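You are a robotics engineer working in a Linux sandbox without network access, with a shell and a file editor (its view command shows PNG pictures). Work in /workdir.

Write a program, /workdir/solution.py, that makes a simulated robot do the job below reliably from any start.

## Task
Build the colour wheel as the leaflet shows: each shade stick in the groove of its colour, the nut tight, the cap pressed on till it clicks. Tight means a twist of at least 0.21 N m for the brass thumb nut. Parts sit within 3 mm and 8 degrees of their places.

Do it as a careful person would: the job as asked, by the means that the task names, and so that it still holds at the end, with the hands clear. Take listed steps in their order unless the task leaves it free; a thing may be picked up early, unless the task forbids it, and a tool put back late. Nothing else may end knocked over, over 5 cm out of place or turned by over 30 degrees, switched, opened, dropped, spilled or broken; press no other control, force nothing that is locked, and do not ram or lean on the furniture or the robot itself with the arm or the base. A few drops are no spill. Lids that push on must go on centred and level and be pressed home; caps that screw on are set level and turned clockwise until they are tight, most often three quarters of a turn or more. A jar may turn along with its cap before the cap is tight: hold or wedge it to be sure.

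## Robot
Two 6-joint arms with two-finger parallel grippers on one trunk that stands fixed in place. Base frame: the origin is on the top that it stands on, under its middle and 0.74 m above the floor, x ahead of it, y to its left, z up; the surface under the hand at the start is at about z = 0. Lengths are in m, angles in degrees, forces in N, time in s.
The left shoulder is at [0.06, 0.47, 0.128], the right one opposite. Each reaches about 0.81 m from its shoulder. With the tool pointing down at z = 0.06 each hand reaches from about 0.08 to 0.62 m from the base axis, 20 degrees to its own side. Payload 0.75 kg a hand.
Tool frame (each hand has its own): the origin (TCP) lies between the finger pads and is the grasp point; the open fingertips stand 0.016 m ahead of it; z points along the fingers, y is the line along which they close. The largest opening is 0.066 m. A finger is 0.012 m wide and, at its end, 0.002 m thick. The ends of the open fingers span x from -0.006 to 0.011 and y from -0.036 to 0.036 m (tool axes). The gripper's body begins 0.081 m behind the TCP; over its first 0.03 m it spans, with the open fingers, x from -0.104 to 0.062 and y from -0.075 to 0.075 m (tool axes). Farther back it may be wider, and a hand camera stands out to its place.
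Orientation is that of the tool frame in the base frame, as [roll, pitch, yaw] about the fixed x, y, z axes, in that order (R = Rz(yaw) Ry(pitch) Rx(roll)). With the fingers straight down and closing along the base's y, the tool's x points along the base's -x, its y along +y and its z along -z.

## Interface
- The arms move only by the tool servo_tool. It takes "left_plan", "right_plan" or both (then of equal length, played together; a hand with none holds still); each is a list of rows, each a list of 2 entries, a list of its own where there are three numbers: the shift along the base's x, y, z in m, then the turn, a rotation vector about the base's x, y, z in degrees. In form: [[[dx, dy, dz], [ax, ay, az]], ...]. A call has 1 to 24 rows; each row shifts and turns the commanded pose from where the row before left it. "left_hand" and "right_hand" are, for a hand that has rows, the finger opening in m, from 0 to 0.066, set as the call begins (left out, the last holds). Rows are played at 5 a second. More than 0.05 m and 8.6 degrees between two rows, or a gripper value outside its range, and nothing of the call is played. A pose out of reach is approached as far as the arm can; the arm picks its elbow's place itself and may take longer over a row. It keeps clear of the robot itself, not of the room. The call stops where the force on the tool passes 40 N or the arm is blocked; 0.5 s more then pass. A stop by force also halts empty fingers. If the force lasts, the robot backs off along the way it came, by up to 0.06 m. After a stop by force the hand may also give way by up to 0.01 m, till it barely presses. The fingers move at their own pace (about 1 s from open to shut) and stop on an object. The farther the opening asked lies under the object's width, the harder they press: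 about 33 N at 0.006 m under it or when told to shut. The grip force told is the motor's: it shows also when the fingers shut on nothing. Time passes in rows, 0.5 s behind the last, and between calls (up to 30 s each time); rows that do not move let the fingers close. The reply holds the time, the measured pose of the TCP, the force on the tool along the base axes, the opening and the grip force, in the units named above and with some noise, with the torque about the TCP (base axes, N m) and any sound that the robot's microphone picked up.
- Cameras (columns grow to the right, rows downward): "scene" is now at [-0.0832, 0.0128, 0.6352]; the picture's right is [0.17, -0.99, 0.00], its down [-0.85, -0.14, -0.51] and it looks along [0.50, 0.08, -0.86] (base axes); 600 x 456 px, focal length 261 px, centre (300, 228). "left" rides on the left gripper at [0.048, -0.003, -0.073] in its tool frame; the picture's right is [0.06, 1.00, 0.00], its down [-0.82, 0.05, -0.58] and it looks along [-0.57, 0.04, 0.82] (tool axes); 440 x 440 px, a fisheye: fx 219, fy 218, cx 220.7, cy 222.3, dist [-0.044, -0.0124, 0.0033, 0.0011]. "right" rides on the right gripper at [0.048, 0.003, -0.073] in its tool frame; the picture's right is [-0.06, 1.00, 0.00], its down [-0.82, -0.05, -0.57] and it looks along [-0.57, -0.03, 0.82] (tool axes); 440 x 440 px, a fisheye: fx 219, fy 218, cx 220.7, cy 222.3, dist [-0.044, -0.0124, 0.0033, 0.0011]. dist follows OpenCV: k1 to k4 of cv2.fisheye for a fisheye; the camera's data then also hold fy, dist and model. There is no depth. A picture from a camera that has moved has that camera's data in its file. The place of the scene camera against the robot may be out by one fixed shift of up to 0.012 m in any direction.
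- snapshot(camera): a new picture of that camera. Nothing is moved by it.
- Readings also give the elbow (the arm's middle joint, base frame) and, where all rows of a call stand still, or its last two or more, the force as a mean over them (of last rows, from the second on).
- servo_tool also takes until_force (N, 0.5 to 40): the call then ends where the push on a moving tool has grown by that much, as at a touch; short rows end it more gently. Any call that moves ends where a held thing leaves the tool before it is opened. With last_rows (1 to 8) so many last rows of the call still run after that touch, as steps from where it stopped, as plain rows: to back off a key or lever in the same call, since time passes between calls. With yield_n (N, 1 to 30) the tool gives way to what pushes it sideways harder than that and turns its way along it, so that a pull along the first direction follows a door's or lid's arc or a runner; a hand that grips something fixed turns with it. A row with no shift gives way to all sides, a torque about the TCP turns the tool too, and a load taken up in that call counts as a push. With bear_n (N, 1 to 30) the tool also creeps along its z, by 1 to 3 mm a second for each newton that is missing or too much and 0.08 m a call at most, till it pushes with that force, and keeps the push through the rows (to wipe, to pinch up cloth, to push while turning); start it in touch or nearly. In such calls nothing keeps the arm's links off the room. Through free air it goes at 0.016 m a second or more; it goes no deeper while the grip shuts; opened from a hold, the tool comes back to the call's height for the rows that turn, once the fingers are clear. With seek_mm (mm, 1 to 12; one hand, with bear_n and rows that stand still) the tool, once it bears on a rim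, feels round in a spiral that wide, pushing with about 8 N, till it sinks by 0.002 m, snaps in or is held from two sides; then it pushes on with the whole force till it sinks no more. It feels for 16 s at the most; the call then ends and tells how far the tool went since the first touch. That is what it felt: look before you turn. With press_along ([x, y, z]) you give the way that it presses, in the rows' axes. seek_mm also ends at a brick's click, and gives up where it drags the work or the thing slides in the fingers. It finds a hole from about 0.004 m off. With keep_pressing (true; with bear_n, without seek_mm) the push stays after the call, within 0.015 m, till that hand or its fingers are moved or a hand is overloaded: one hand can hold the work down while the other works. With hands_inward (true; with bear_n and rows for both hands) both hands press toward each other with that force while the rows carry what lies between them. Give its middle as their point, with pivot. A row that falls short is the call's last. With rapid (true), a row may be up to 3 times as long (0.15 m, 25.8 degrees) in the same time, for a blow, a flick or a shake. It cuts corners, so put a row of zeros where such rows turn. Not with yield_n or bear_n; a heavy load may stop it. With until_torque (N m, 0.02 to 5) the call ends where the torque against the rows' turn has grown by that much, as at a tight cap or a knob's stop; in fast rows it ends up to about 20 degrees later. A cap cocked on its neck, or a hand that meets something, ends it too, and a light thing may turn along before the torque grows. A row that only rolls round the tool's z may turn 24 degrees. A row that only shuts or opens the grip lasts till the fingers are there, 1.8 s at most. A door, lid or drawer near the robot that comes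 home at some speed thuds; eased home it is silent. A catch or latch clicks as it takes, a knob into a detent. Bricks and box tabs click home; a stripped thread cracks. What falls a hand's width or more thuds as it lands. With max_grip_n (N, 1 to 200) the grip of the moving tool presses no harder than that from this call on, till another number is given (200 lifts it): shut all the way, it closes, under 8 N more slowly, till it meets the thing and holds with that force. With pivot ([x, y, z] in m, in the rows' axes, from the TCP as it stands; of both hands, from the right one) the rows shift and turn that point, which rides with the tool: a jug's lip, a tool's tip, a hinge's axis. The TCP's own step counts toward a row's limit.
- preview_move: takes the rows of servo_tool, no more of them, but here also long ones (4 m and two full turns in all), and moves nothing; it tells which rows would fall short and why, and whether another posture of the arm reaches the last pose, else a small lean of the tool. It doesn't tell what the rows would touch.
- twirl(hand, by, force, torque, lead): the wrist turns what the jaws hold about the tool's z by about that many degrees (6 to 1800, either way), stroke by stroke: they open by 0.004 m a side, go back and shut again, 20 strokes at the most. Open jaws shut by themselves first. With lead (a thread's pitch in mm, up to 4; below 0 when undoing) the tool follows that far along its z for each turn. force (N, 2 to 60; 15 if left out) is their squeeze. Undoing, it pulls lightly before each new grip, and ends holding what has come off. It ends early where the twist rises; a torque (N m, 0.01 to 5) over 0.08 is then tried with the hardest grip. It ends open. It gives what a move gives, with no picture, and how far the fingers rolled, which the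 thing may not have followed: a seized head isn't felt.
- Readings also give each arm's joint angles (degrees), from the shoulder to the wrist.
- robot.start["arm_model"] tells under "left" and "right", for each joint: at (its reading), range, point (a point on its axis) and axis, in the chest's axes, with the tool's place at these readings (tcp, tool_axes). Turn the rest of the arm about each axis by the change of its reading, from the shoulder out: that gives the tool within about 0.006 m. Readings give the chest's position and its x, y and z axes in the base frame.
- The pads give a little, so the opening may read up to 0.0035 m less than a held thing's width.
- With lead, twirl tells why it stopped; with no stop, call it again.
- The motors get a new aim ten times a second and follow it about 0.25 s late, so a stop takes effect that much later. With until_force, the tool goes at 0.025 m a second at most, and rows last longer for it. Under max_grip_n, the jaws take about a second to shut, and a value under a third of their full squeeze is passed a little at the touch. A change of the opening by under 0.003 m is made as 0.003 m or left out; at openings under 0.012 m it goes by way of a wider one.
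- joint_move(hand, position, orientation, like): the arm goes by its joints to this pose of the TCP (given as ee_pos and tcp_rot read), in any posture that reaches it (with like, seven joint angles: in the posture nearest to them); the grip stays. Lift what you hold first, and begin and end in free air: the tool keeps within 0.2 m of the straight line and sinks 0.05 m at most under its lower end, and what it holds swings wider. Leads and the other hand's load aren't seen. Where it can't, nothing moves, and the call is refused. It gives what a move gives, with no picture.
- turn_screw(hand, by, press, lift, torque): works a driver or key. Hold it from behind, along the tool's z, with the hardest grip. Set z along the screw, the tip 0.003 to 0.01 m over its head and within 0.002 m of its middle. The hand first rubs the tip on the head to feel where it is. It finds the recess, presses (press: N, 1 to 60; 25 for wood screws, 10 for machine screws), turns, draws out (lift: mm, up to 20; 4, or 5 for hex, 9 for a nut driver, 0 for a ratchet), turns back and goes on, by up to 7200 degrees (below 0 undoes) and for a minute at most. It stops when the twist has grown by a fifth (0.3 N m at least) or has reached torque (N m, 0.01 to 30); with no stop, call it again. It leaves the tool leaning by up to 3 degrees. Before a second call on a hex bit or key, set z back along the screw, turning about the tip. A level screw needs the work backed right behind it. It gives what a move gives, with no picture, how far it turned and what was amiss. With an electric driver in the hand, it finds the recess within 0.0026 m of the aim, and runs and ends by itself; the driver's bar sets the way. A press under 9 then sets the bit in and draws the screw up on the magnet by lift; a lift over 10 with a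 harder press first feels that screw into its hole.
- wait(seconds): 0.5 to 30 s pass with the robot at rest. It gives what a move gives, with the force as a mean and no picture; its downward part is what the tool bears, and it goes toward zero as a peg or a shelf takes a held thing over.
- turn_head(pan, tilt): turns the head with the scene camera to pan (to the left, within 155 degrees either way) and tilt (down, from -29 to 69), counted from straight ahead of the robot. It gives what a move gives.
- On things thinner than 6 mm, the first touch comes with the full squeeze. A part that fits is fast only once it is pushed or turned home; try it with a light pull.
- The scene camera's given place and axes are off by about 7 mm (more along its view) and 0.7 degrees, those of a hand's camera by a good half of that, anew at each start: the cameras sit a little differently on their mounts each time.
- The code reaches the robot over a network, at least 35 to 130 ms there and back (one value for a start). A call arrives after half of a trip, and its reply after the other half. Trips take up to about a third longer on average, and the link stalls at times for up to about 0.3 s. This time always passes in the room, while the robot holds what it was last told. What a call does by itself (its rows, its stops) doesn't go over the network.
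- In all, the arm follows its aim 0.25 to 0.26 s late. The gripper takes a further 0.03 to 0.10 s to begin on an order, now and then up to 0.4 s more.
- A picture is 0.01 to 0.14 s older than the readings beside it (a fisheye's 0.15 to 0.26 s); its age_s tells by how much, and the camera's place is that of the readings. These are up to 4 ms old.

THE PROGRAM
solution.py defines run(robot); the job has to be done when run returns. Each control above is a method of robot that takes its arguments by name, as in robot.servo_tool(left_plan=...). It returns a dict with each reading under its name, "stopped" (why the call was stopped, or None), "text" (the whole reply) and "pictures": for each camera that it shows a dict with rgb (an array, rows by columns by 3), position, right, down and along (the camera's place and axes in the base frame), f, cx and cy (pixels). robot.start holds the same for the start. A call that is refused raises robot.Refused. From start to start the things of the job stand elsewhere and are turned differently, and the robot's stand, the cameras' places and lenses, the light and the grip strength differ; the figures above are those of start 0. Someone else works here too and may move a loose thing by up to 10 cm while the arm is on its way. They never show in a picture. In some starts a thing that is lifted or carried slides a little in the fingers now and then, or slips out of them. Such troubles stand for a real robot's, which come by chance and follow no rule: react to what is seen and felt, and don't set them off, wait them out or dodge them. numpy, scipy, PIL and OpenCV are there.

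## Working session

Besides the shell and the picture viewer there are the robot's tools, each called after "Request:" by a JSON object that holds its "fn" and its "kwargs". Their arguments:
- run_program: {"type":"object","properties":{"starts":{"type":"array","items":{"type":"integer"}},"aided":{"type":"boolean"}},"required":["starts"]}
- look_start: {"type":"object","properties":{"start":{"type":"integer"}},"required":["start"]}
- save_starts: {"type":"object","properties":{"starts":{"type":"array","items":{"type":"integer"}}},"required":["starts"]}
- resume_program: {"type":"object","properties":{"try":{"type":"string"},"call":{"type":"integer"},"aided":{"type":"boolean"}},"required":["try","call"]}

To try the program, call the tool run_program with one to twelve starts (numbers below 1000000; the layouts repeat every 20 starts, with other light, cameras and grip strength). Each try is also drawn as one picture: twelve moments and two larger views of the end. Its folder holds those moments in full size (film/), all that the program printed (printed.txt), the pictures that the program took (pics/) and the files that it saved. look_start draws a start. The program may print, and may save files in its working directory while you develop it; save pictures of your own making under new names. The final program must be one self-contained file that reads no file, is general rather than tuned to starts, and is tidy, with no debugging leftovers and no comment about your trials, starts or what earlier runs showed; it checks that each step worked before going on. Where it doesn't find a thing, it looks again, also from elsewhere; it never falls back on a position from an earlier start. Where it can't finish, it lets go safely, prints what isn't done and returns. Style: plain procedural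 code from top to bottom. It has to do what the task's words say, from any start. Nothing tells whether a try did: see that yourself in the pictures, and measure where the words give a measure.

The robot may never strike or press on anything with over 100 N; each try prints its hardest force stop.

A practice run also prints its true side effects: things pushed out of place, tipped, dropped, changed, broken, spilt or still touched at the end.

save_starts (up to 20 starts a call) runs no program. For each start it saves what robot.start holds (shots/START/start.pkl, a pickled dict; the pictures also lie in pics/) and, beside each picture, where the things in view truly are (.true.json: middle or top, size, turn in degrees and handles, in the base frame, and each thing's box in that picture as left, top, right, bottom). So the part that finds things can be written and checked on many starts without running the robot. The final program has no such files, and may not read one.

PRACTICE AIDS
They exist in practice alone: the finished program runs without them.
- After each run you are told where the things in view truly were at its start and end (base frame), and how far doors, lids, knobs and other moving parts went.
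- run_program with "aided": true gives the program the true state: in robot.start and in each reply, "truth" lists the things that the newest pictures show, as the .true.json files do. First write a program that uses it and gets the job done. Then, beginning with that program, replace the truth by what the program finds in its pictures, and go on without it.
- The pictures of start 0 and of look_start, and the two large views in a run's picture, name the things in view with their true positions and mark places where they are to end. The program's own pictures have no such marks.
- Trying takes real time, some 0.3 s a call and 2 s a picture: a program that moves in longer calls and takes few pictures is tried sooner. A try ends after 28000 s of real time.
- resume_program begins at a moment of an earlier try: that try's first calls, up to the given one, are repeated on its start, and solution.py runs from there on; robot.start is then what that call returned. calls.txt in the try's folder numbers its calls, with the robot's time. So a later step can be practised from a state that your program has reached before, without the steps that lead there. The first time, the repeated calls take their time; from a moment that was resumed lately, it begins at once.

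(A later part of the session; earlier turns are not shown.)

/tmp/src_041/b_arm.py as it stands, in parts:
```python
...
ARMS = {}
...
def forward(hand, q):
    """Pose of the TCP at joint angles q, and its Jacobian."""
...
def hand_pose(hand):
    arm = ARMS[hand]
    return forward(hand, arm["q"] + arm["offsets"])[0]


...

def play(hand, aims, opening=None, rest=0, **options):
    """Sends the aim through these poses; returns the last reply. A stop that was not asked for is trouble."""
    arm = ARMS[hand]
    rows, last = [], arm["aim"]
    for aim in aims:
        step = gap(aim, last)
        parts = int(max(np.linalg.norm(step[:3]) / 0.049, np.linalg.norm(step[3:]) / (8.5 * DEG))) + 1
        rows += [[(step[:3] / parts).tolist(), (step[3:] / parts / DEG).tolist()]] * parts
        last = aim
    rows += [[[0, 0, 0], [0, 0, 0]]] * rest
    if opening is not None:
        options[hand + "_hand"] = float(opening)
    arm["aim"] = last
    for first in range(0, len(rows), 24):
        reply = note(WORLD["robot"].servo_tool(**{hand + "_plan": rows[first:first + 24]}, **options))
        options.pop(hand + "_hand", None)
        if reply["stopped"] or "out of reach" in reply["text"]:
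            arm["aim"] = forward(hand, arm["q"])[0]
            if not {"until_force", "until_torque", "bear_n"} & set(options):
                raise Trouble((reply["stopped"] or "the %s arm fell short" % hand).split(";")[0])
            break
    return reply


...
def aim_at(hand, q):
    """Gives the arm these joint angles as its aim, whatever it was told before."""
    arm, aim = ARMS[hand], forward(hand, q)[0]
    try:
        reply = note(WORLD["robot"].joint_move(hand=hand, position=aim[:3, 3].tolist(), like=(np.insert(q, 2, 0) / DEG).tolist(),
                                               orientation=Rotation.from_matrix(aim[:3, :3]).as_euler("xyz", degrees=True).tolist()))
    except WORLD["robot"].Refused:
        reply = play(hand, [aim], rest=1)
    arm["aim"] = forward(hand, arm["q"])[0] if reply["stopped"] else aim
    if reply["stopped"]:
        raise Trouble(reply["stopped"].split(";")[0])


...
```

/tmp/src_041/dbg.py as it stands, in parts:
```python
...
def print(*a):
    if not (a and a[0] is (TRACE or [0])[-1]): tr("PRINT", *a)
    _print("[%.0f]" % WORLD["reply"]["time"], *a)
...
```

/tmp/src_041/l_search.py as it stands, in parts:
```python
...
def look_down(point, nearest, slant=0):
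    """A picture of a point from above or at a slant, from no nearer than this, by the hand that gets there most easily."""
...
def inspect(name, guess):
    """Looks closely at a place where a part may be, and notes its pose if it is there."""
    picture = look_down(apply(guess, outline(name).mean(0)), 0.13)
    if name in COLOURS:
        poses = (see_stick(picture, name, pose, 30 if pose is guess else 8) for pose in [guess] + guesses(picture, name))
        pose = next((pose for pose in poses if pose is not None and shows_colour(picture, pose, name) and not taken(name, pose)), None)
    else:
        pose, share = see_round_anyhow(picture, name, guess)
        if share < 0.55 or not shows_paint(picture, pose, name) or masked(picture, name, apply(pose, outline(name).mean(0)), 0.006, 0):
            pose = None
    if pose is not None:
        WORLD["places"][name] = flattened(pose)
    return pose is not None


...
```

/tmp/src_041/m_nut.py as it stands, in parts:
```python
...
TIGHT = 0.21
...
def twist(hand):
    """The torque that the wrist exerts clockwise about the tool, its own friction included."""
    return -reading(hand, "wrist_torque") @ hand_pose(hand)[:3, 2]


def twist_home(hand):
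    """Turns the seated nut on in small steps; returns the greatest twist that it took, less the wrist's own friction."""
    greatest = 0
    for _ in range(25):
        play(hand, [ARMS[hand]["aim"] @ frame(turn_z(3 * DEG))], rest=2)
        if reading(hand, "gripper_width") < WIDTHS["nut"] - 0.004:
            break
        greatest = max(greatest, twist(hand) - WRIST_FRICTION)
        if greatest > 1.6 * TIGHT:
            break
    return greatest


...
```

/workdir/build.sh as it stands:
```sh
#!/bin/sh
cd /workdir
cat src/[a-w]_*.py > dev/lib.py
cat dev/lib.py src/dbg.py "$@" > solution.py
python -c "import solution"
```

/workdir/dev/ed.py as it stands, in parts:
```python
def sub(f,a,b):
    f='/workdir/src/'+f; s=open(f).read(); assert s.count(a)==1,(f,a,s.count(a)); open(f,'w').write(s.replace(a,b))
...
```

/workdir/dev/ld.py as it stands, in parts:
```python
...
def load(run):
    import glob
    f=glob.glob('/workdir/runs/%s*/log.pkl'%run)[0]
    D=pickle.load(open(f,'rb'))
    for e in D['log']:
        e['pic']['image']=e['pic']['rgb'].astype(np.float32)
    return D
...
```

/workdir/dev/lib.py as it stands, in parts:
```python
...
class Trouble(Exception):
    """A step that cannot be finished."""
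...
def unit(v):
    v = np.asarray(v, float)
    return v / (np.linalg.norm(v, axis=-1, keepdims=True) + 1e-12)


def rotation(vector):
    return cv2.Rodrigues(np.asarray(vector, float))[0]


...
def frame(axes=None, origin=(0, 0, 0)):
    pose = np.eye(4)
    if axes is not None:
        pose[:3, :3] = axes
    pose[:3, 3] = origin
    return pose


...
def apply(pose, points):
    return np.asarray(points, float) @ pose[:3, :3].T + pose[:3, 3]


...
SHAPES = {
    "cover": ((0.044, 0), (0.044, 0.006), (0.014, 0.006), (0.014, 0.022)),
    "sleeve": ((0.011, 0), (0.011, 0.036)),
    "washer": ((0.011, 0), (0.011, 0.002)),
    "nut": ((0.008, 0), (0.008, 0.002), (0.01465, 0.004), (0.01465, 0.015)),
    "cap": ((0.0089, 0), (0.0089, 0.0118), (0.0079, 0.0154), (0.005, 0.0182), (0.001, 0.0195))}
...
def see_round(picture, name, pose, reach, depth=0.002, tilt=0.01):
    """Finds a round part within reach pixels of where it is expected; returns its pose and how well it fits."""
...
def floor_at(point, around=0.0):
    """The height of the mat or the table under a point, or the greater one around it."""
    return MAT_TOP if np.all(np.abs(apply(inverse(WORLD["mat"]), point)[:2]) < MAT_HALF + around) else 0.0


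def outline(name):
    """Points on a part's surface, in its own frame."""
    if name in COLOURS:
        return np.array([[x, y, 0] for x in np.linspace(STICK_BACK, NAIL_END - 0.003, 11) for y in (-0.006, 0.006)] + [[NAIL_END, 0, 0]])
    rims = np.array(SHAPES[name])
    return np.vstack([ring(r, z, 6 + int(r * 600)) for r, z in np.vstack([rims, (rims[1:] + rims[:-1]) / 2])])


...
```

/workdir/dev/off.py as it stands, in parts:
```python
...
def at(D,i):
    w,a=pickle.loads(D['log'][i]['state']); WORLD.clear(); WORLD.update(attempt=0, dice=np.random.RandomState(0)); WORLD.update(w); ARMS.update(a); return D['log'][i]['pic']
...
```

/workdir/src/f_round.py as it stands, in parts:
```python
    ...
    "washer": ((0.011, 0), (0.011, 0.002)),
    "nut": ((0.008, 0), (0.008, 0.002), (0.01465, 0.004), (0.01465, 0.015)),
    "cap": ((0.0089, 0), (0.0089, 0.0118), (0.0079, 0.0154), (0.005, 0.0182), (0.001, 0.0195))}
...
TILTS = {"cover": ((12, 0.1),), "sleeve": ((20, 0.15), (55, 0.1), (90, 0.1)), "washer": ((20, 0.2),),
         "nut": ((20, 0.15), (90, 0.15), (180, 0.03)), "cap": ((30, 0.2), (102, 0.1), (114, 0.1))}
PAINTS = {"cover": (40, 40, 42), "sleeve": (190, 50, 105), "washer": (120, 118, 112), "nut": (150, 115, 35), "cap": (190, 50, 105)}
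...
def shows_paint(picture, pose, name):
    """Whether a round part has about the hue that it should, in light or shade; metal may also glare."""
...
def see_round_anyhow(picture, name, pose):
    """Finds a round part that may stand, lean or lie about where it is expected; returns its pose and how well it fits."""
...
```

View /tmp/o.png

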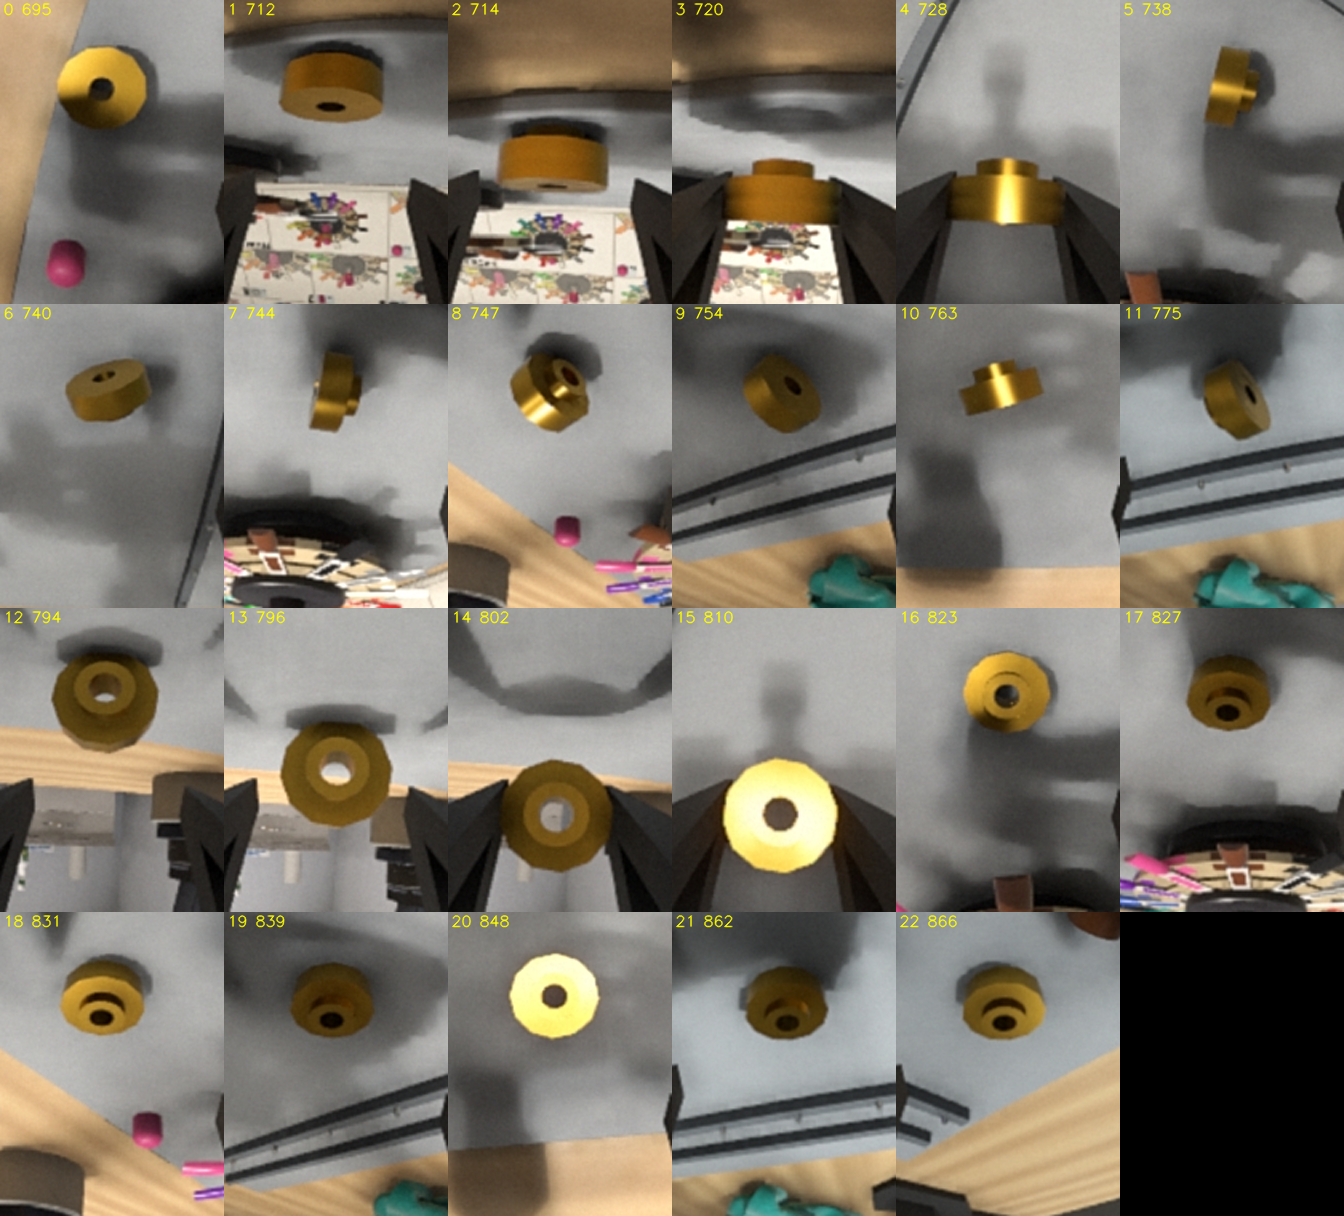

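```bash
cd /workdir && ./build.sh; cd dev; cat > /tmp/a.py <<'E'
import sys; sys.path.insert(0,'/workdir/dev')
from off import *
import dev.lib as L
D=load('045_start116')
rim=frame(Rotation.from_euler('xyz',[89.7,75.1,-75.1],degrees=True).as_matrix(),[0.2226,0.1658,0.0229])
flip=frame(rotation([np.pi,0,0]),[0.190,0.1397,0.023]); up=frame(None,[0.147,0.128,0.0085])
cases=[(i,up) for i in (0,1,2)]+[(i,rim) for i in range(5,14)]+[(i,flip) for i in range(16,23)]
for r,h,b in ((0.0075,0.004,0.0043),(0.008,0.004,0.0043),(0.008,0.005,0.0043),(0.0075,0.005,0.0043),(0.008,0.0045,0.0043),(0.008,0.005,0.004),(0.0085,0.005,0.0043)):
    L.SHAPES['nut']=((r,0),(r,h),(0.01465,h),(0.01465,0.015)); L.BORE=b
    sh=[see_round(at(D,i),'nut',T,24,0.003,0.04)[1] for i,T in cases]
    print(r,h,b,np.round(np.mean(sh),3),np.round(sh,2).tolist())
E
python /tmp/a.py
```

```text
0.0075 0.004 0.0043 0.67 [0.88, 0.73, 0.64, 0.66, 0.75, 0.64, 0.57, 0.74, 0.57, 0.67, 0.66, 0.61, 0.71, 0.68, 0.68, 0.63, 0.66, 0.6, 0.68]
0.008 0.004 0.0043 0.727 [0.88, 0.79, 0.6, 0.61, 0.73, 0.66, 0.65, 0.77, 0.64, 0.69, 0.78, 0.84, 0.77, 0.72, 0.73, 0.76, 0.83, 0.67, 0.69]
0.008 0.005 0.0043 0.817 [0.88, 0.79, 0.73, 0.79, 0.81, 0.64, 0.83, 0.84, 0.89, 0.78, 0.86, 0.92, 0.84, 0.82, 0.86, 0.81, 0.85, 0.77, 0.83]
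0.0075 0.005 0.0043 0.744 [0.88, 0.81, 0.75, 0.72, 0.83, 0.61, 0.72, 0.83, 0.85, 0.78, 0.62, 0.63, 0.71, 0.76, 0.79, 0.74, 0.68, 0.69, 0.72]
0.008 0.0045 0.0043 0.791 [0.9, 0.82, 0.66, 0.84, 0.77, 0.65, 0.78, 0.78, 0.84, 0.77, 0.81, 0.88, 0.81, 0.81, 0.81, 0.78, 0.84, 0.71, 0.77]
0.008 0.005 0.004 0.809 [0.92, 0.8, 0.75, 0.79, 0.81, 0.64, 0.82, 0.85, 0.89, 0.79, 0.78, 0.76, 0.8, 0.83, 0.86, 0.82, 0.86, 0.77, 0.84]
0.0085 0.005 0.0043 0.76 [0.88, 0.8, 0.7, 0.67, 0.79, 0.62, 0.81, 0.84, 0.8, 0.74, 0.72, 0.7, 0.85, 0.8, 0.72, 0.76, 0.72, 0.76, 0.75]
```

```bash
cd /workdir && sed -i 's/((0.008, 0), (0.008, 0.002), (0.01465, 0.004), (0.01465, 0.015))/((0.008, 0), (0.008, 0.005), (0.01465, 0.005), (0.01465, 0.015))/' src/f_round.py && ./build.sh; cd dev; cat > t_nut.py <<'E'
from off import *
def both(p,xy):
    fl=floor_at(np.r_[xy,0]); U=see_round(p,'nut',frame(None,np.r_[xy,fl]),36); V=see_round(p,'nut',frame(rotation([np.pi,0,0]),np.r_[xy,fl+0.015]),36)
    T,s=see_round_anyhow(p,'nut',frame(None,np.r_[xy,fl]+[0.003,-0.003,0]))
    eye=p['pose'][:3,3]-np.r_[xy,fl]
    return 'obl %2.0f up %.2f (z%.1f) flip %.2f (z%.1f) -> axis %s %.2f paint %s'%(np.degrees(np.arccos(unit(eye)[2])),U[1],(U[0][2,3]-fl)*1e3,V[1],(V[0][2,3]-fl-0.015)*1e3,T[:3,2].round(2),s,shows_paint(p,T,'nut'))
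for run,items in (('045_start116',[('up',(0,),(0.146,0.128)),('rim',range(5,12),(0.2135,0.163)),('flip',range(16,23),(0.19,0.1397))]),('044_start117',[('up',range(1,9),(0.236,0.341))]),('041_start117',[('flip',(149,150,151),(0.183,0.119)),('flip',(158,159,160),(0.205,0.028))])):
    D=load(run)
    for tag,idx,xy in items:
        for i in idx: print(run,tag,i,both(at(D,i),np.array(xy)))
E
python t_nut.py
```

```text
045_start116 up 0 obl 11 up 0.84 (z1.5) flip 0.49 (z6.3) -> axis [0. 0. 1.] 0.84 paint True
045_start116 rim 5 obl 10 up 0.32 (z1.3) flip 0.33 (z3.5) -> axis [-0.95 -0.3  -0.04] 0.64 paint True
045_start116 rim 6 obl 24 up 0.36 (z-0.9) flip 0.34 (z3.4) -> axis [-0.96 -0.29 -0.  ] 0.67 paint True
045_start116 rim 7 obl 38 up 0.42 (z-2.8) flip 0.39 (z-3.5) -> axis [ 0. -0.  1.] 0.42 paint True
045_start116 rim 8 obl 38 up 0.42 (z-2.4) flip 0.32 (z-5.9) -> axis [-0.96 -0.29  0.  ] 0.68 paint True
045_start116 rim 9 obl 38 up 0.39 (z-0.8) flip 0.31 (z4.9) -> axis [-0.96 -0.29 -0.01] 0.70 paint True
045_start116 rim 10 obl  1 up 0.41 (z-0.8) flip 0.27 (z-0.3) -> axis [-0.96 -0.29 -0.02] 0.74 paint True
045_start116 rim 11 obl 38 up 0.32 (z2.9) flip 0.26 (z-0.2) -> axis [-0.96 -0.3  -0.01] 0.63 paint True
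045_start116 flip 16 obl 11 up 0.73 (z-2.4) flip 0.79 (z1.9) -> axis [ 0.  0. -1.] 0.76 paint True
045_start116 flip 17 obl 40 up 0.75 (z-3.5) flip 0.82 (z1.1) -> axis [ 0.  0. -1.] 0.79 paint True
045_start116 flip 18 obl 40 up 0.74 (z-3.5) flip 0.86 (z1.2) -> axis [-0. -0. -1.] 0.83 paint True
045_start116 flip 19 obl 40 up 0.72 (z-3.3) flip 0.85 (z1.2) -> axis [ 0.  0. -1.] 0.82 paint True
045_start116 flip 20 obl  1 up 1.00 (z-1.2) flip 0.86 (z3.0) -> axis [-0. -0.  1.] 1.00 paint True
045_start116 flip 21 obl 40 up 0.69 (z-3.1) flip 0.77 (z1.8) -> axis [ 0.  0. -1.] 0.74 paint True
045_start116 flip 22 obl 40 up 0.73 (z-2.8) flip 0.84 (z1.9) -> axis [ 0.  0. -1.] 0.81 paint True
044_start117 up 1 obl 11 up 0.90 (z0.8) flip 0.49 (z5.6) -> axis [-0.  0.  1.] 0.90 paint True
044_start117 up 2 obl 39 up 0.86 (z0.5) flip 0.53 (z5.3) -> axis [ 0. -0.  1.] 0.84 paint True
044_start117 up 3 obl 25 up 0.75 (z2.8) flip 0.55 (z7.4) -> axis [0. 0. 1.] 0.75 paint True
044_start117 up 4 obl 39 up 0.74 (z1.1) flip 0.47 (z6.0) -> axis [0.01 0.01 1.  ] 0.74 paint True
044_start117 up 5 obl 39 up 0.77 (z0.3) flip 0.50 (z5.1) -> axis [-0. -0.  1.] 0.77 paint True
044_start117 up 6 obl 13 up 0.85 (z1.4) flip 0.42 (z6.0) -> axis [0. 0. 1.] 0.85 paint True
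044_start117 up 7 obl 22 up 0.72 (z2.9) flip 0.41 (z7.4) -> axis [0.01 0.   1.  ] 0.72 paint True
044_start117 up 8 obl 22 up 0.97 (z0.7) flip 0.48 (z5.3) -> axis [ 0. -0.  1.] 0.97 paint True
041_start117 flip 149 obl 11 up 0.65 (z-2.2) flip 0.63 (z1.5) -> axis [-0.  0.  1.] 0.65 paint True
041_start117 flip 150 obl 21 up 0.57 (z-1.9) flip 0.67 (z2.7) -> axis [ 0. -0. -1.] 0.64 paint True
041_start117 flip 151 obl 25 up 0.67 (z-2.8) flip 0.76 (z1.6) -> axis [-0.  0. -1.] 0.73 paint True
041_start117 flip 158 obl 13 up 0.74 (z-0.9) flip 0.65 (z1.9) -> axis [ 0. -0.  1.] 0.74 paint True
041_start117 flip 159 obl  6 up 0.82 (z-2.2) flip 0.80 (z2.0) -> axis [-0.  0.  1.] 0.82 paint True
041_start117 flip 160 obl  7 up 0.73 (z-2.8) flip 0.81 (z1.7) -> axis [ 0.  0. -1.] 0.78 paint True
```

```bash
cd /workdir && python - <<'E'
import sys; sys.path.insert(0,'/workdir/dev')
from ed import *
sub('f_round.py','''"nut": ((20, 0.15), (90, 0.15), (180, 0.03)),''','''"nut": ((20, 0.15), (90, 0.08), (180, -0.04)),''')
sub('l_search.py','''    picture = look_down(apply(guess, outline(name).mean(0)), 0.13)
''','''    # Only a slanting view shows whether the nut's collar points up.
    picture = look_down(apply(guess, outline(name).mean(0)), 0.13, 30 * (name == "nut"))
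''')
sub('b_arm.py','''def play(hand, aims''','''def complain(hand, reason):
    """A stop is trouble, unless fingers that carry nothing have only slid off what they turned."""
    if ARMS[hand]["load"] or "left the tool" not in reason:
        raise Trouble(reason.split(";")[0])


def play(hand, aims''')
sub('b_arm.py','''raise Trouble((reply["stopped"] or "the %s arm fell short" % hand).split(";")[0])''','''complain(hand, reply["stopped"] or "the %s arm fell short" % hand)''')
sub('b_arm.py','''        raise Trouble(reply["stopped"].split(";")[0])''','''        complain(hand, reply["stopped"])''')
sub('m_nut.py','''@ hand_pose(hand)[:3, 2]


def twist_home''','''@ forward(hand, ARMS[hand]["q"])[0][:3, 2]


def twist_home''')
sub('m_nut.py','''        if greatest > 1.6 * TIGHT:
''','''        if greatest > 1.6 * TIGHT or (greatest > TIGHT and twist(hand) < greatest / 2):
''')
sub('m_nut.py','''    """Turns the seated nut on in small steps; returns the greatest twist that it took, less the wrist's own friction."""''',
'''    """Turns the seated nut on in small steps till it is amply tight or the fingers slip past its corners.
    Returns the greatest twist that it took, less the wrist's own friction."""''')
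E
awk '/BUILT sleeve/{f=1} /BUILT washer/{f=0} f' runs/041_start115/trace.txt | grep -v "   wheel\|torque " | cut -c1-190 | head -50; awk '/BUILT sleeve/{f=1} /BUILT washer/{f=0} f' runs/041_start117/trace.txt | grep -v "   wheel\|torque " | cut -c1-190 | sed -n 14,60p
```

```text
[663] BUILT sleeve call 512
[667]   travel right [ 335.8 -157.    65.6] [180.    0.  141.6] err [-0.4 -0.3 -1. ] [-0.2  0.1 -0.1] F [1.3 2.1 4.5]
[667] look 132 right call 515
[667]    anyhow washer [ 320.9 -139.4   14.3] [-0.1 -0.1  0. ] 0.96 True
[667]   INSPECT washer [ 322.  -139.5    8. ] [0. 0. 0.] True
[667] PLAN washer 1.7 0.0 right [ 2.  0. 13.] [180.   0. 180.]
[673]   travel right [ 322.9 -139.4   62.3] [-180.    0. -180.] err [-0.3 -0.4 -1.2] [ 0.1 -0.1  0.1] F [2.2 2.5 4.7]
[673] look 133 right call 519
[673]    see washer [-0.5  0.4  1.5] [ 0. -0. -0.] at [ 320.5 -139.    15.8] [ 0. -0.  0.] share 0.73
[675]    step err [-0.3 -0.8 -1. ] [-0.  -0.1 -0.1] F [1.3 1.8 5.1]
[675] look 134 right call 522
[675]    see washer [ 0.7  0.2 -0.8] [-0.1  0.1 -0. ] at [ 321.2 -138.8   15. ] [-0.1  0.1 -0. ] share 0.82
[677]    step err [-0.8  0.2 -1. ] [0.  0.1 0.1] F [0.7 2.4 5.1]
[678]    fingers 0.0 0.0211 15.3
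[680] look 135 right call 527
[680]    see washer [ 0.4 -0.8 -0.7] [-1.2 -0.4  0. ] at [ 321.4 -140.1   29.9] [-1.2 -0.4  0. ] share 0.55
[680]    held [ 2.2 -0.1 12.7] [178.8   0.4 180. ] in seat [   0.5 -140.   -73.5] [-2.1 -0.4  0.1]
[686]   travel right [322.4   0.1 160.8] [ 178.3    0.3 -120.1] err [ 0.8  0.5 -1.3] [-0.1  0.2  0.1] F [12.8 22.4  7.4]
[686] look 136 right call 531
[686]    see washer [ 0.4 -0.3 -0.8] [ 0.1 -0.9 -0. ] at [320.8  -1.9 148.4] [ 0.4 -1.8 59.8] share 0.65
[686]    held [ 1.7 -0.4 13.6] [178.9   1.3 180. ] in seat [-0.3 -0.  42.9] [-0.  -1.  59.9]
[686] look 137 right call 532
[686]    see washer [ 0.2 -0.  -0.3] [ 0.3 -0.5 -0. ] at [321.   -1.7 148.1] [ 0.7 -2.3 59.8] share 0.69
[686]    held [ 1.5 -0.5 13.9] [179.2   1.9 180. ] in seat [-0.1  0.1 42.6] [ 0.3 -1.6 59.9]
[689]    step err [ 0.2 -0.   1. ] [-0.1 -0.2 -0. ] F [-10.4 -20.7  -7.2]
[689] look 138 right call 535
[689]    see washer [-0.5 -0.2  0.9] [0.8 1.1 0. ] at [320.9  -1.7 136.8] [ 1.1  0.7 60. ] share 0.54
[689]    held [ 2.1 -0.7 13. ] [179.9   0.8 180. ] in seat [-0.2 -0.  31.3] [ 0.7  1.5 60. ]
[691]    step err [-0.8 -0.6 -1. ] [-0.1  0.3 -0. ] F [14.3 24.2  6.1]
[691] look 139 right call 538
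[691]    see washer [-1.9  0.6  4.4] [-0.6 -3.8  0. ] at [320.6  -1.9 134. ] [-0.7 -4.4 60. ] share 0.55
[691]    held [ 4.  -0.1  8.6] [179.3   4.6 180. ] in seat [-0.5 -0.2 28.5] [-1.1 -3.6 60.1]
[693] look 140 right call 540
[693]    see washer [-0.3  0.1  0. ] [-0.4 -3.   0. ] at [319.7  -3.1 144.6] [-1.1 -7.4 60. ] share 0.67
[693]    held [4.3 0.1 8.6] [178.9   7.5 179.9] in seat [-1.3 -1.3 39.1] [-1.6 -6.7 60.1]
[693] PRINT Trouble with the washer: a pose is out of the right arm's reach.
[694] PLAN washer 0.5 0.4 right [ 0.5  1.9 15.5] [ 180.    0. -105.]
[703]   travel right [150.4  -0.2  32.9] [ 178.9   -7.5 -179.9] err [ 0.8  0.1 -0.2] [ 0.2 -0.  -0. ] F [-0.2  4.   4.5]
[703] look 141 right call 546
[703]    see washer [ 0.2 -0.   0.4] [-0.4 -3.8  0. ] at [144.4  -0.2  25.6] [-0.6 -3.7  0. ] share 0.96
[703]    held [4.1 0.  8.2] [178.5  11.3 179.8] in seat [-176.7   -0.3  -80. ] [-1.5 -3.7  0.2]
[705]    step err [-0.   0.2 -1.1] [ 0.1 -0.1  0.3] F [1.  3.7 9.2]
[706]    fingers 0.033 0.0322 0.0
[713]   travel right [ 240. -340.  230.] [180.   0. 180.] err [ 0.2 -1.  -0.1] [-0.1  0.   0.1] F [ 0.   1.  -6.6]
[713] look 142 scene call 553
[718]   travel right [329.1  -2.4 166.8] [-180.    15.  -149.1] err [ 0.9 -0.1  1.4] [ 0.1 -0.2  0.1] F [ -7.9 -16.4  -5.9]
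[718] look 143 right call 555
[718]    see washer [-1.  -0.4  0.9] [-0.3  0.5 -0. ] at [320.2  -1.5 106.8] [-0.2  0.7 -0.2] share 0.58
[718]    misplaced washer [inf inf inf inf]
[723]   travel right [153.9  20.2  67.6] [-180.     0.  -100.2] err [-0.1 -1.7 -2.2] [-0.6 -0.  -0.1] F [0.9 4.  5.7]
[704]    fingers 0.0 0.0211 16.8
[706] look 135 right call 531
[706]    see washer [-0.1 -0.3 -0.3] [-0.  -0.1  0. ] at [ 321.1 -134.6   32.1] [ 0.1 -0.  29.3] share 0.82
[706]    held [ 1.   0.4 11.9] [-174.8   -8.6  149.5] in seat [   0.5 -138.2  -75.9] [ 0.3  0.1 28.4]
[711]   travel right [317.7   2.5 162.2] [-179.6   10.1 -119.1] err [0.7 0.1 1. ] [ 0.2 -0.1  0.2] F [ -9.6 -16.4  -5.5]
[711] look 136 right call 534
[711]    see washer [ 0.4 -0.3 -0.7] [-0.4 -1.   0. ] at [317.7   3.9 148.6] [-0.6 -0.7 90.7] share 0.78
[711]    held [ 0.6  0.3 12.7] [-175.2   -7.6  149.6] in seat [-0.3  0.2 40.8] [-0.3 -0.8 89.8]
[711] look 137 right call 535
[711]    see washer [ 0.1 -0.1 -0.1] [-0.  -0.3  0. ] at [317.7   4.  148.5] [-0.6 -1.  90.7] share 0.74
[711]    held [ 0.5  0.3 12.8] [-175.2   -7.3  149.7] in seat [-0.2  0.3 40.7] [-0.3 -1.1 89.8]
[713]    step err [-0.2  0.1  1.3] [ 0.1 -0.3 -0.1] F [-1.8 -3.8  0. ]
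[713] look 138 right call 538
[713]    see washer [ 0.1 -0.  -0.1] [0.  0.4 0. ] at [317.8   3.8 137.2] [-0.1  0.6 91. ] share 0.64
[713]    held [ 0.4  0.3 12.9] [-175.2   -7.7  149.6] in seat [-0.2  0.2 29.4] [ 0.2  0.5 90.2]
[715]    step err [-0.3 -0.3 -1.6] [-0.2  0.3 -0.3] F [ 9.8 17.3  2.8]
[717]    step err [-0.7 -0.6 -1.5] [-0.4  0.2  0.1] F [1.  0.1 3.8]
[717] look 139 right call 543
[717]    see washer None at None share 0.44
[717] PRINT Trouble with the washer: the washer is not in the fingers as it should be.
[720]    fingers 0.033 0.0332 0.1
[725]   travel right [ 240. -340.  230.] [180.   0. 180.] err [ 0.1 -1.3  0.1] [-0.2 -0.   0.1] F [6.2 5.  4.1]
[725] look 140 scene call 549
[731]   travel left [320.5   0.9 174.4] [180.  15. 119.] err [-0.  -0.7 -0.3] [ 0.2  0.2 -0.1] F [-7.6 15.3 -6. ]
[731] look 141 left call 551
[731]    see washer [-0.1  0.1  1.7] [-0.  -0.4  0. ] at [318.    3.8 109.5] [-0.1 -0.6  0.9] share 0.60
[731]    misplaced washer [0.15 1.71 0.39 0.  ]
```

```bash
cd /workdir && ls src dev && wc -l src/*.py && cat build.sh && cat src/x7.py && cat src/dbg.py
```

```text
dev:
Ts4.pkl
an1.py
an2.py
an3.py
an4.py
an5.py
an6.py
an7.py
base0.py
base1.py
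ed.py
fr.pkl
ld.py
lib.py
m1.py
m2.py
m3.py
m4.py
m5.py
off.py
p1.py
p2.py
p3.py
p4.py
p5.py
p6.py
plot.py
q1.py
q10.py
q11.py
q2.py
q3.py
q4.py
q5.py
q6.py
q7.py
q8.py
q9.py
show.py
t1.py
t_cap.py
t_flip.py
t_nut.py
t_r2.py
t_round.py
t_route.py
t_white.py
v1.py
v2.py
v3.py
vis0.py

src:
a_geom.py
b_arm.py
c_cam.py
d_wheel.py
dbg.py
e_stick.py
f_round.py
g_way.py
h_plan.py
i_find.py
j_ready.py
k_sticks.py
l_search.py
m_nut.py
n_main.py
x1.py
x7.py
x8.py
   88 src/a_geom.py
  221 src/b_arm.py
  156 src/c_cam.py
  118 src/d_wheel.py
   94 src/dbg.py
   86 src/e_stick.py
  146 src/f_round.py
  158 src/g_way.py
  158 src/h_plan.py
  132 src/i_find.py
   79 src/j_ready.py
  209 src/k_sticks.py
   67 src/l_search.py
  116 src/m_nut.py
   83 src/n_main.py
   14 src/x1.py
   14 src/x7.py
   35 src/x8.py
 1974 total
#!/bin/sh
cd /workdir
cat src/[a-w]_*.py > dev/lib.py
cat dev/lib.py src/dbg.py "$@" > solution.py
python -c "import solution"
def run(robot):
    try:
        t = round(robot.start["time"])
        key = min(RESUMES, key=lambda k: abs(k - t))
        resume(robot, *RESUMES[key])
        for name in PARTS:
            if name == "cover" and name not in WORLD["built"]: check_sticks()
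            if name not in WORLD["built"]: build(name)
        for hand in HANDS:
            free_hand(hand); park(hand)
    except Exception:
        traceback.print_exc()
    tr("END"); save()
RESUMES = {1004: ("036_start46", "nut", 734), 775: ("031_start50", "washer", 575), 628: ("031_start46", "cover", 486), 529: ("031_start41", "white", 432)}

# ---------------------------------------------------------------- debugging
import pickle, time, traceback
np.set_printoptions(precision=2, suppress=True, linewidth=220)
LOG = []; TRACE = []
def mm(T): return (T[:3, 3] * 1e3).round(1)
def eul(T): return Rotation.from_matrix(T[:3, :3]).as_euler("xyz", True).round(1)
def ps(T): return "None" if T is None else "%s %s" % (mm(T), eul(T))
def tr(*a): TRACE.append("[%.0f] " % WORLD["reply"]["time"] + " ".join(map(str, a)))
def say(*a): tr(*a); print(TRACE[-1])
def er(h, goal):
    e = gap(goal, hand_pose(h)); return "err %s %s F %s" % ((e[:3] * 1e3).round(1), (e[3:] / DEG).round(1), reading(h, "force"))
def extra(r):
    return [l for l in r["text"].split("\n") if not l.startswith(("left_", "right_", "chest", "head pan", "time:", "stops so far", "left joints allow", "right joints allow"))]
def snap(): return pickle.dumps(({k: v for k, v in WORLD.items() if k not in ("robot", "reply")}, ARMS))
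def restore(robot, blob):
    w, a = pickle.loads(blob); WORLD.clear(); WORLD.update(heard=[], shift=w.get("scene shift"), attempt=0, dice=np.random.RandomState(0)); WORLD.update(w, robot=robot, reply=robot.start); ARMS.update(a)
def wrap_fn(name, after):
    f = globals()[name]
    def g(*a, **k):
        r = f(*a, **k); after(r, *a, **k); return r
    globals()[name] = g
CALLS = [0]
def _looked(p, camera):
    CALLS[0] += 1
    if 0: tr("   camgap", (gap(camera_pose(p) @ inverse(ARMS[camera]["told_mount"]), forward(camera, p["q"])[0]) * np.repeat([1e3, 1 / DEG], 3)).round(1))
    LOG.append(dict(pic={k: v for k, v in p.items() if k != "image"}, camera=camera, time=WORLD["reply"]["time"], state=snap(), call=CALLS[0])); tr("look", len(LOG) - 1, camera, "call", CALLS[0])
def _noted(r, _):
    CALLS[0] += 1
    if extra(r) or r["stopped"]: tr("   !", r["stopped"], extra(r))
wrap_fn("look", _looked); wrap_fn("note", _noted)
STEPS = []; _step = step
def step(h, g):
    q0 = ARMS[h]["q"].copy(); goal = line(h, q0, g)[-1]; r = _step(h, g); tr("   step", er(h, g))
    STEPS.append((h, q0, goal, solve(h, ARMS[h]["aim"], goal), ARMS[h]["q"].copy())); return r
wrap_fn("travel", lambda r, h, g, *a: tr("  travel", h, ps(g), er(h, g)))
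wrap_fn("set_fingers", lambda r, h, o, **k: tr("   fingers", o, r, reading(h, "grip_force")))
wrap_fn("see_stick", lambda r, p, c, T, reach: tr("   see", c, None if r is None else ps(inverse(T) @ r), "at", ps(r)))
wrap_fn("measure_wheel", lambda r, p, *a: tr("   wheel", ps(inverse(WORLD["wheel"]) @ p["pose"] @ r[0]), r[2]))
wrap_fn("look_at_load", lambda r, h, *a: tr("   held", ps(ARMS[h]["held"]), "in seat", ps(inverse(WORLD["wheel"] @ seat(ARMS[h]["load"])) @ hand_pose(h) @ ARMS[h]["held"])))
wrap_fn("plan", lambda r, c, *a: tr("PLAN", c, round(r[0], 1), round(r[1], 1), r[2], ps(r[3])))
_see = see
def see(p, n, T, reach, loose=False):
    r = _see(p, n, T, reach, loose)
    if n in SHAPES: tr("   see", n, None if r is None else ps(inverse(T) @ r), "at", ps(r), "share %.2f" % SHARE[0])
    return r
SHARE = [0]
wrap_fn("see_round", lambda r, *a: SHARE.__setitem__(0, r[1]))
wrap_fn("see_round_anyhow", lambda r, p, n, T: tr("   anyhow", n, ps(r[0]), round(r[1], 2), shows_paint(p, r[0], n)))
wrap_fn("calibrate", lambda r: tr("   calib cost %.1f" % r.cost, ps(WORLD["wheel"])))
_route = route
def route(*a):
    try: return _route(*a)
    except Trouble:
        pickle.dump((snap(), a), open("route.pkl", "wb")); raise
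def save():
    pickle.dump(dict(log=LOG, state=snap(), steps=STEPS), open("log.pkl", "wb")); open("trace.txt", "w").write("\n".join(TRACE) + "\n")
def truths(*words):
    r = WORLD["robot"].snapshot(camera="scene"); CALLS[0] += 1
    for t in r.get("truth") or []:
        if any(w in t["name"] for w in words): say("   T", t["name"], t.get("centre"), t.get("foot_top_z"), "yaw", t.get("yaw"), "tilt", t.get("tilt"))
def mark(tag):
    pickle.dump(snap(), open("mark_%s.pkl" % tag, "wb")); say("MARK", tag, "call", CALLS[0])
def resume(robot, run, tag, call):
    import glob
    restore(robot, pickle.load(open(glob.glob("/workdir/runs/%s/mark_%s.pkl" % (run, tag))[0], "rb"))); CALLS[0] = call
    note(robot.wait(seconds=0.5))
def nut_view(hand, z):
    p = look(hand); wheel = look_at_wheel(p); T, sh = see_round(p, "nut", wheel @ frame(None, UP * z), 14, 0.006, 0.005)
    say("  nut", mm(inverse(wheel) @ T), round(sh, 2), "wheel", ps(wheel)); return wheel, (inverse(wheel) @ T)[2, 3]

wrap_fn("misplacement", lambda r, p, n: tr("   misplaced", n, r * [1e3, 1e3, 1 / DEG, 1 / DEG]))
wrap_fn("bear_down", lambda r, h, f, g: tr("   bear", f, reading(h, "force"), "depth %.0f" % (1e3 * (forward(h, ARMS[h]["q"] + lag(h, ARMS[h]["q"], 0))[0] - ARMS[h]["aim"])[2, 3])))
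wrap_fn("twist", lambda r, h: tr("     torque %.3f q5 %.1f" % (r, ARMS[h]["q"][5] / DEG), reading(h, "gripper_width"), reading(h, "force")))
wrap_fn("play", lambda r, h, *a, **k: "until_torque" in k and twist(h))
wrap_fn("twist_home", lambda r, h: tr("   twist %.3f" % r))
wrap_fn("build", lambda r, n, *a: (tr("BUILT", n, "call", CALLS[0]), pickle.dump(snap(), open("mark_%s.pkl" % n, "wb"))))
wrap_fn("get_ready", lambda r: (tr("READY call", CALLS[0], ps(WORLD["wheel"]), len(WORLD["places"])), pickle.dump(snap(), open("mark_ready.pkl", "wb"))))
wrap_fn("inspect", lambda r, n, g: tr("  INSPECT", n, ps(g), r))
_print = print
def print(*a):
    if not (a and a[0] is (TRACE or [0])[-1]): tr("PRINT", *a)
    _print("[%.0f]" % WORLD["reply"]["time"], *a)
_run = run
def run(robot):
    try: _run(robot)
    except Exception: traceback.print_exc()
    tr("END"); save()
def resume_look(robot, run, index):
    e = pickle.load(open("/workdir/runs/%s/log.pkl" % run, "rb"))["log"][index]
    restore(robot, e["state"]); CALLS[0] = e["call"]; note(robot.wait(seconds=0.5))
def hand_truths(hand, *words):
    r = WORLD["robot"].snapshot(camera=hand); CALLS[0] += 1
    say("   T", [(t["name"], t.get("centre"), t.get("yaw"), t.get("tilt")) for t in r.get("truth") or [] if any(w in t["name"] for w in words)])
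```

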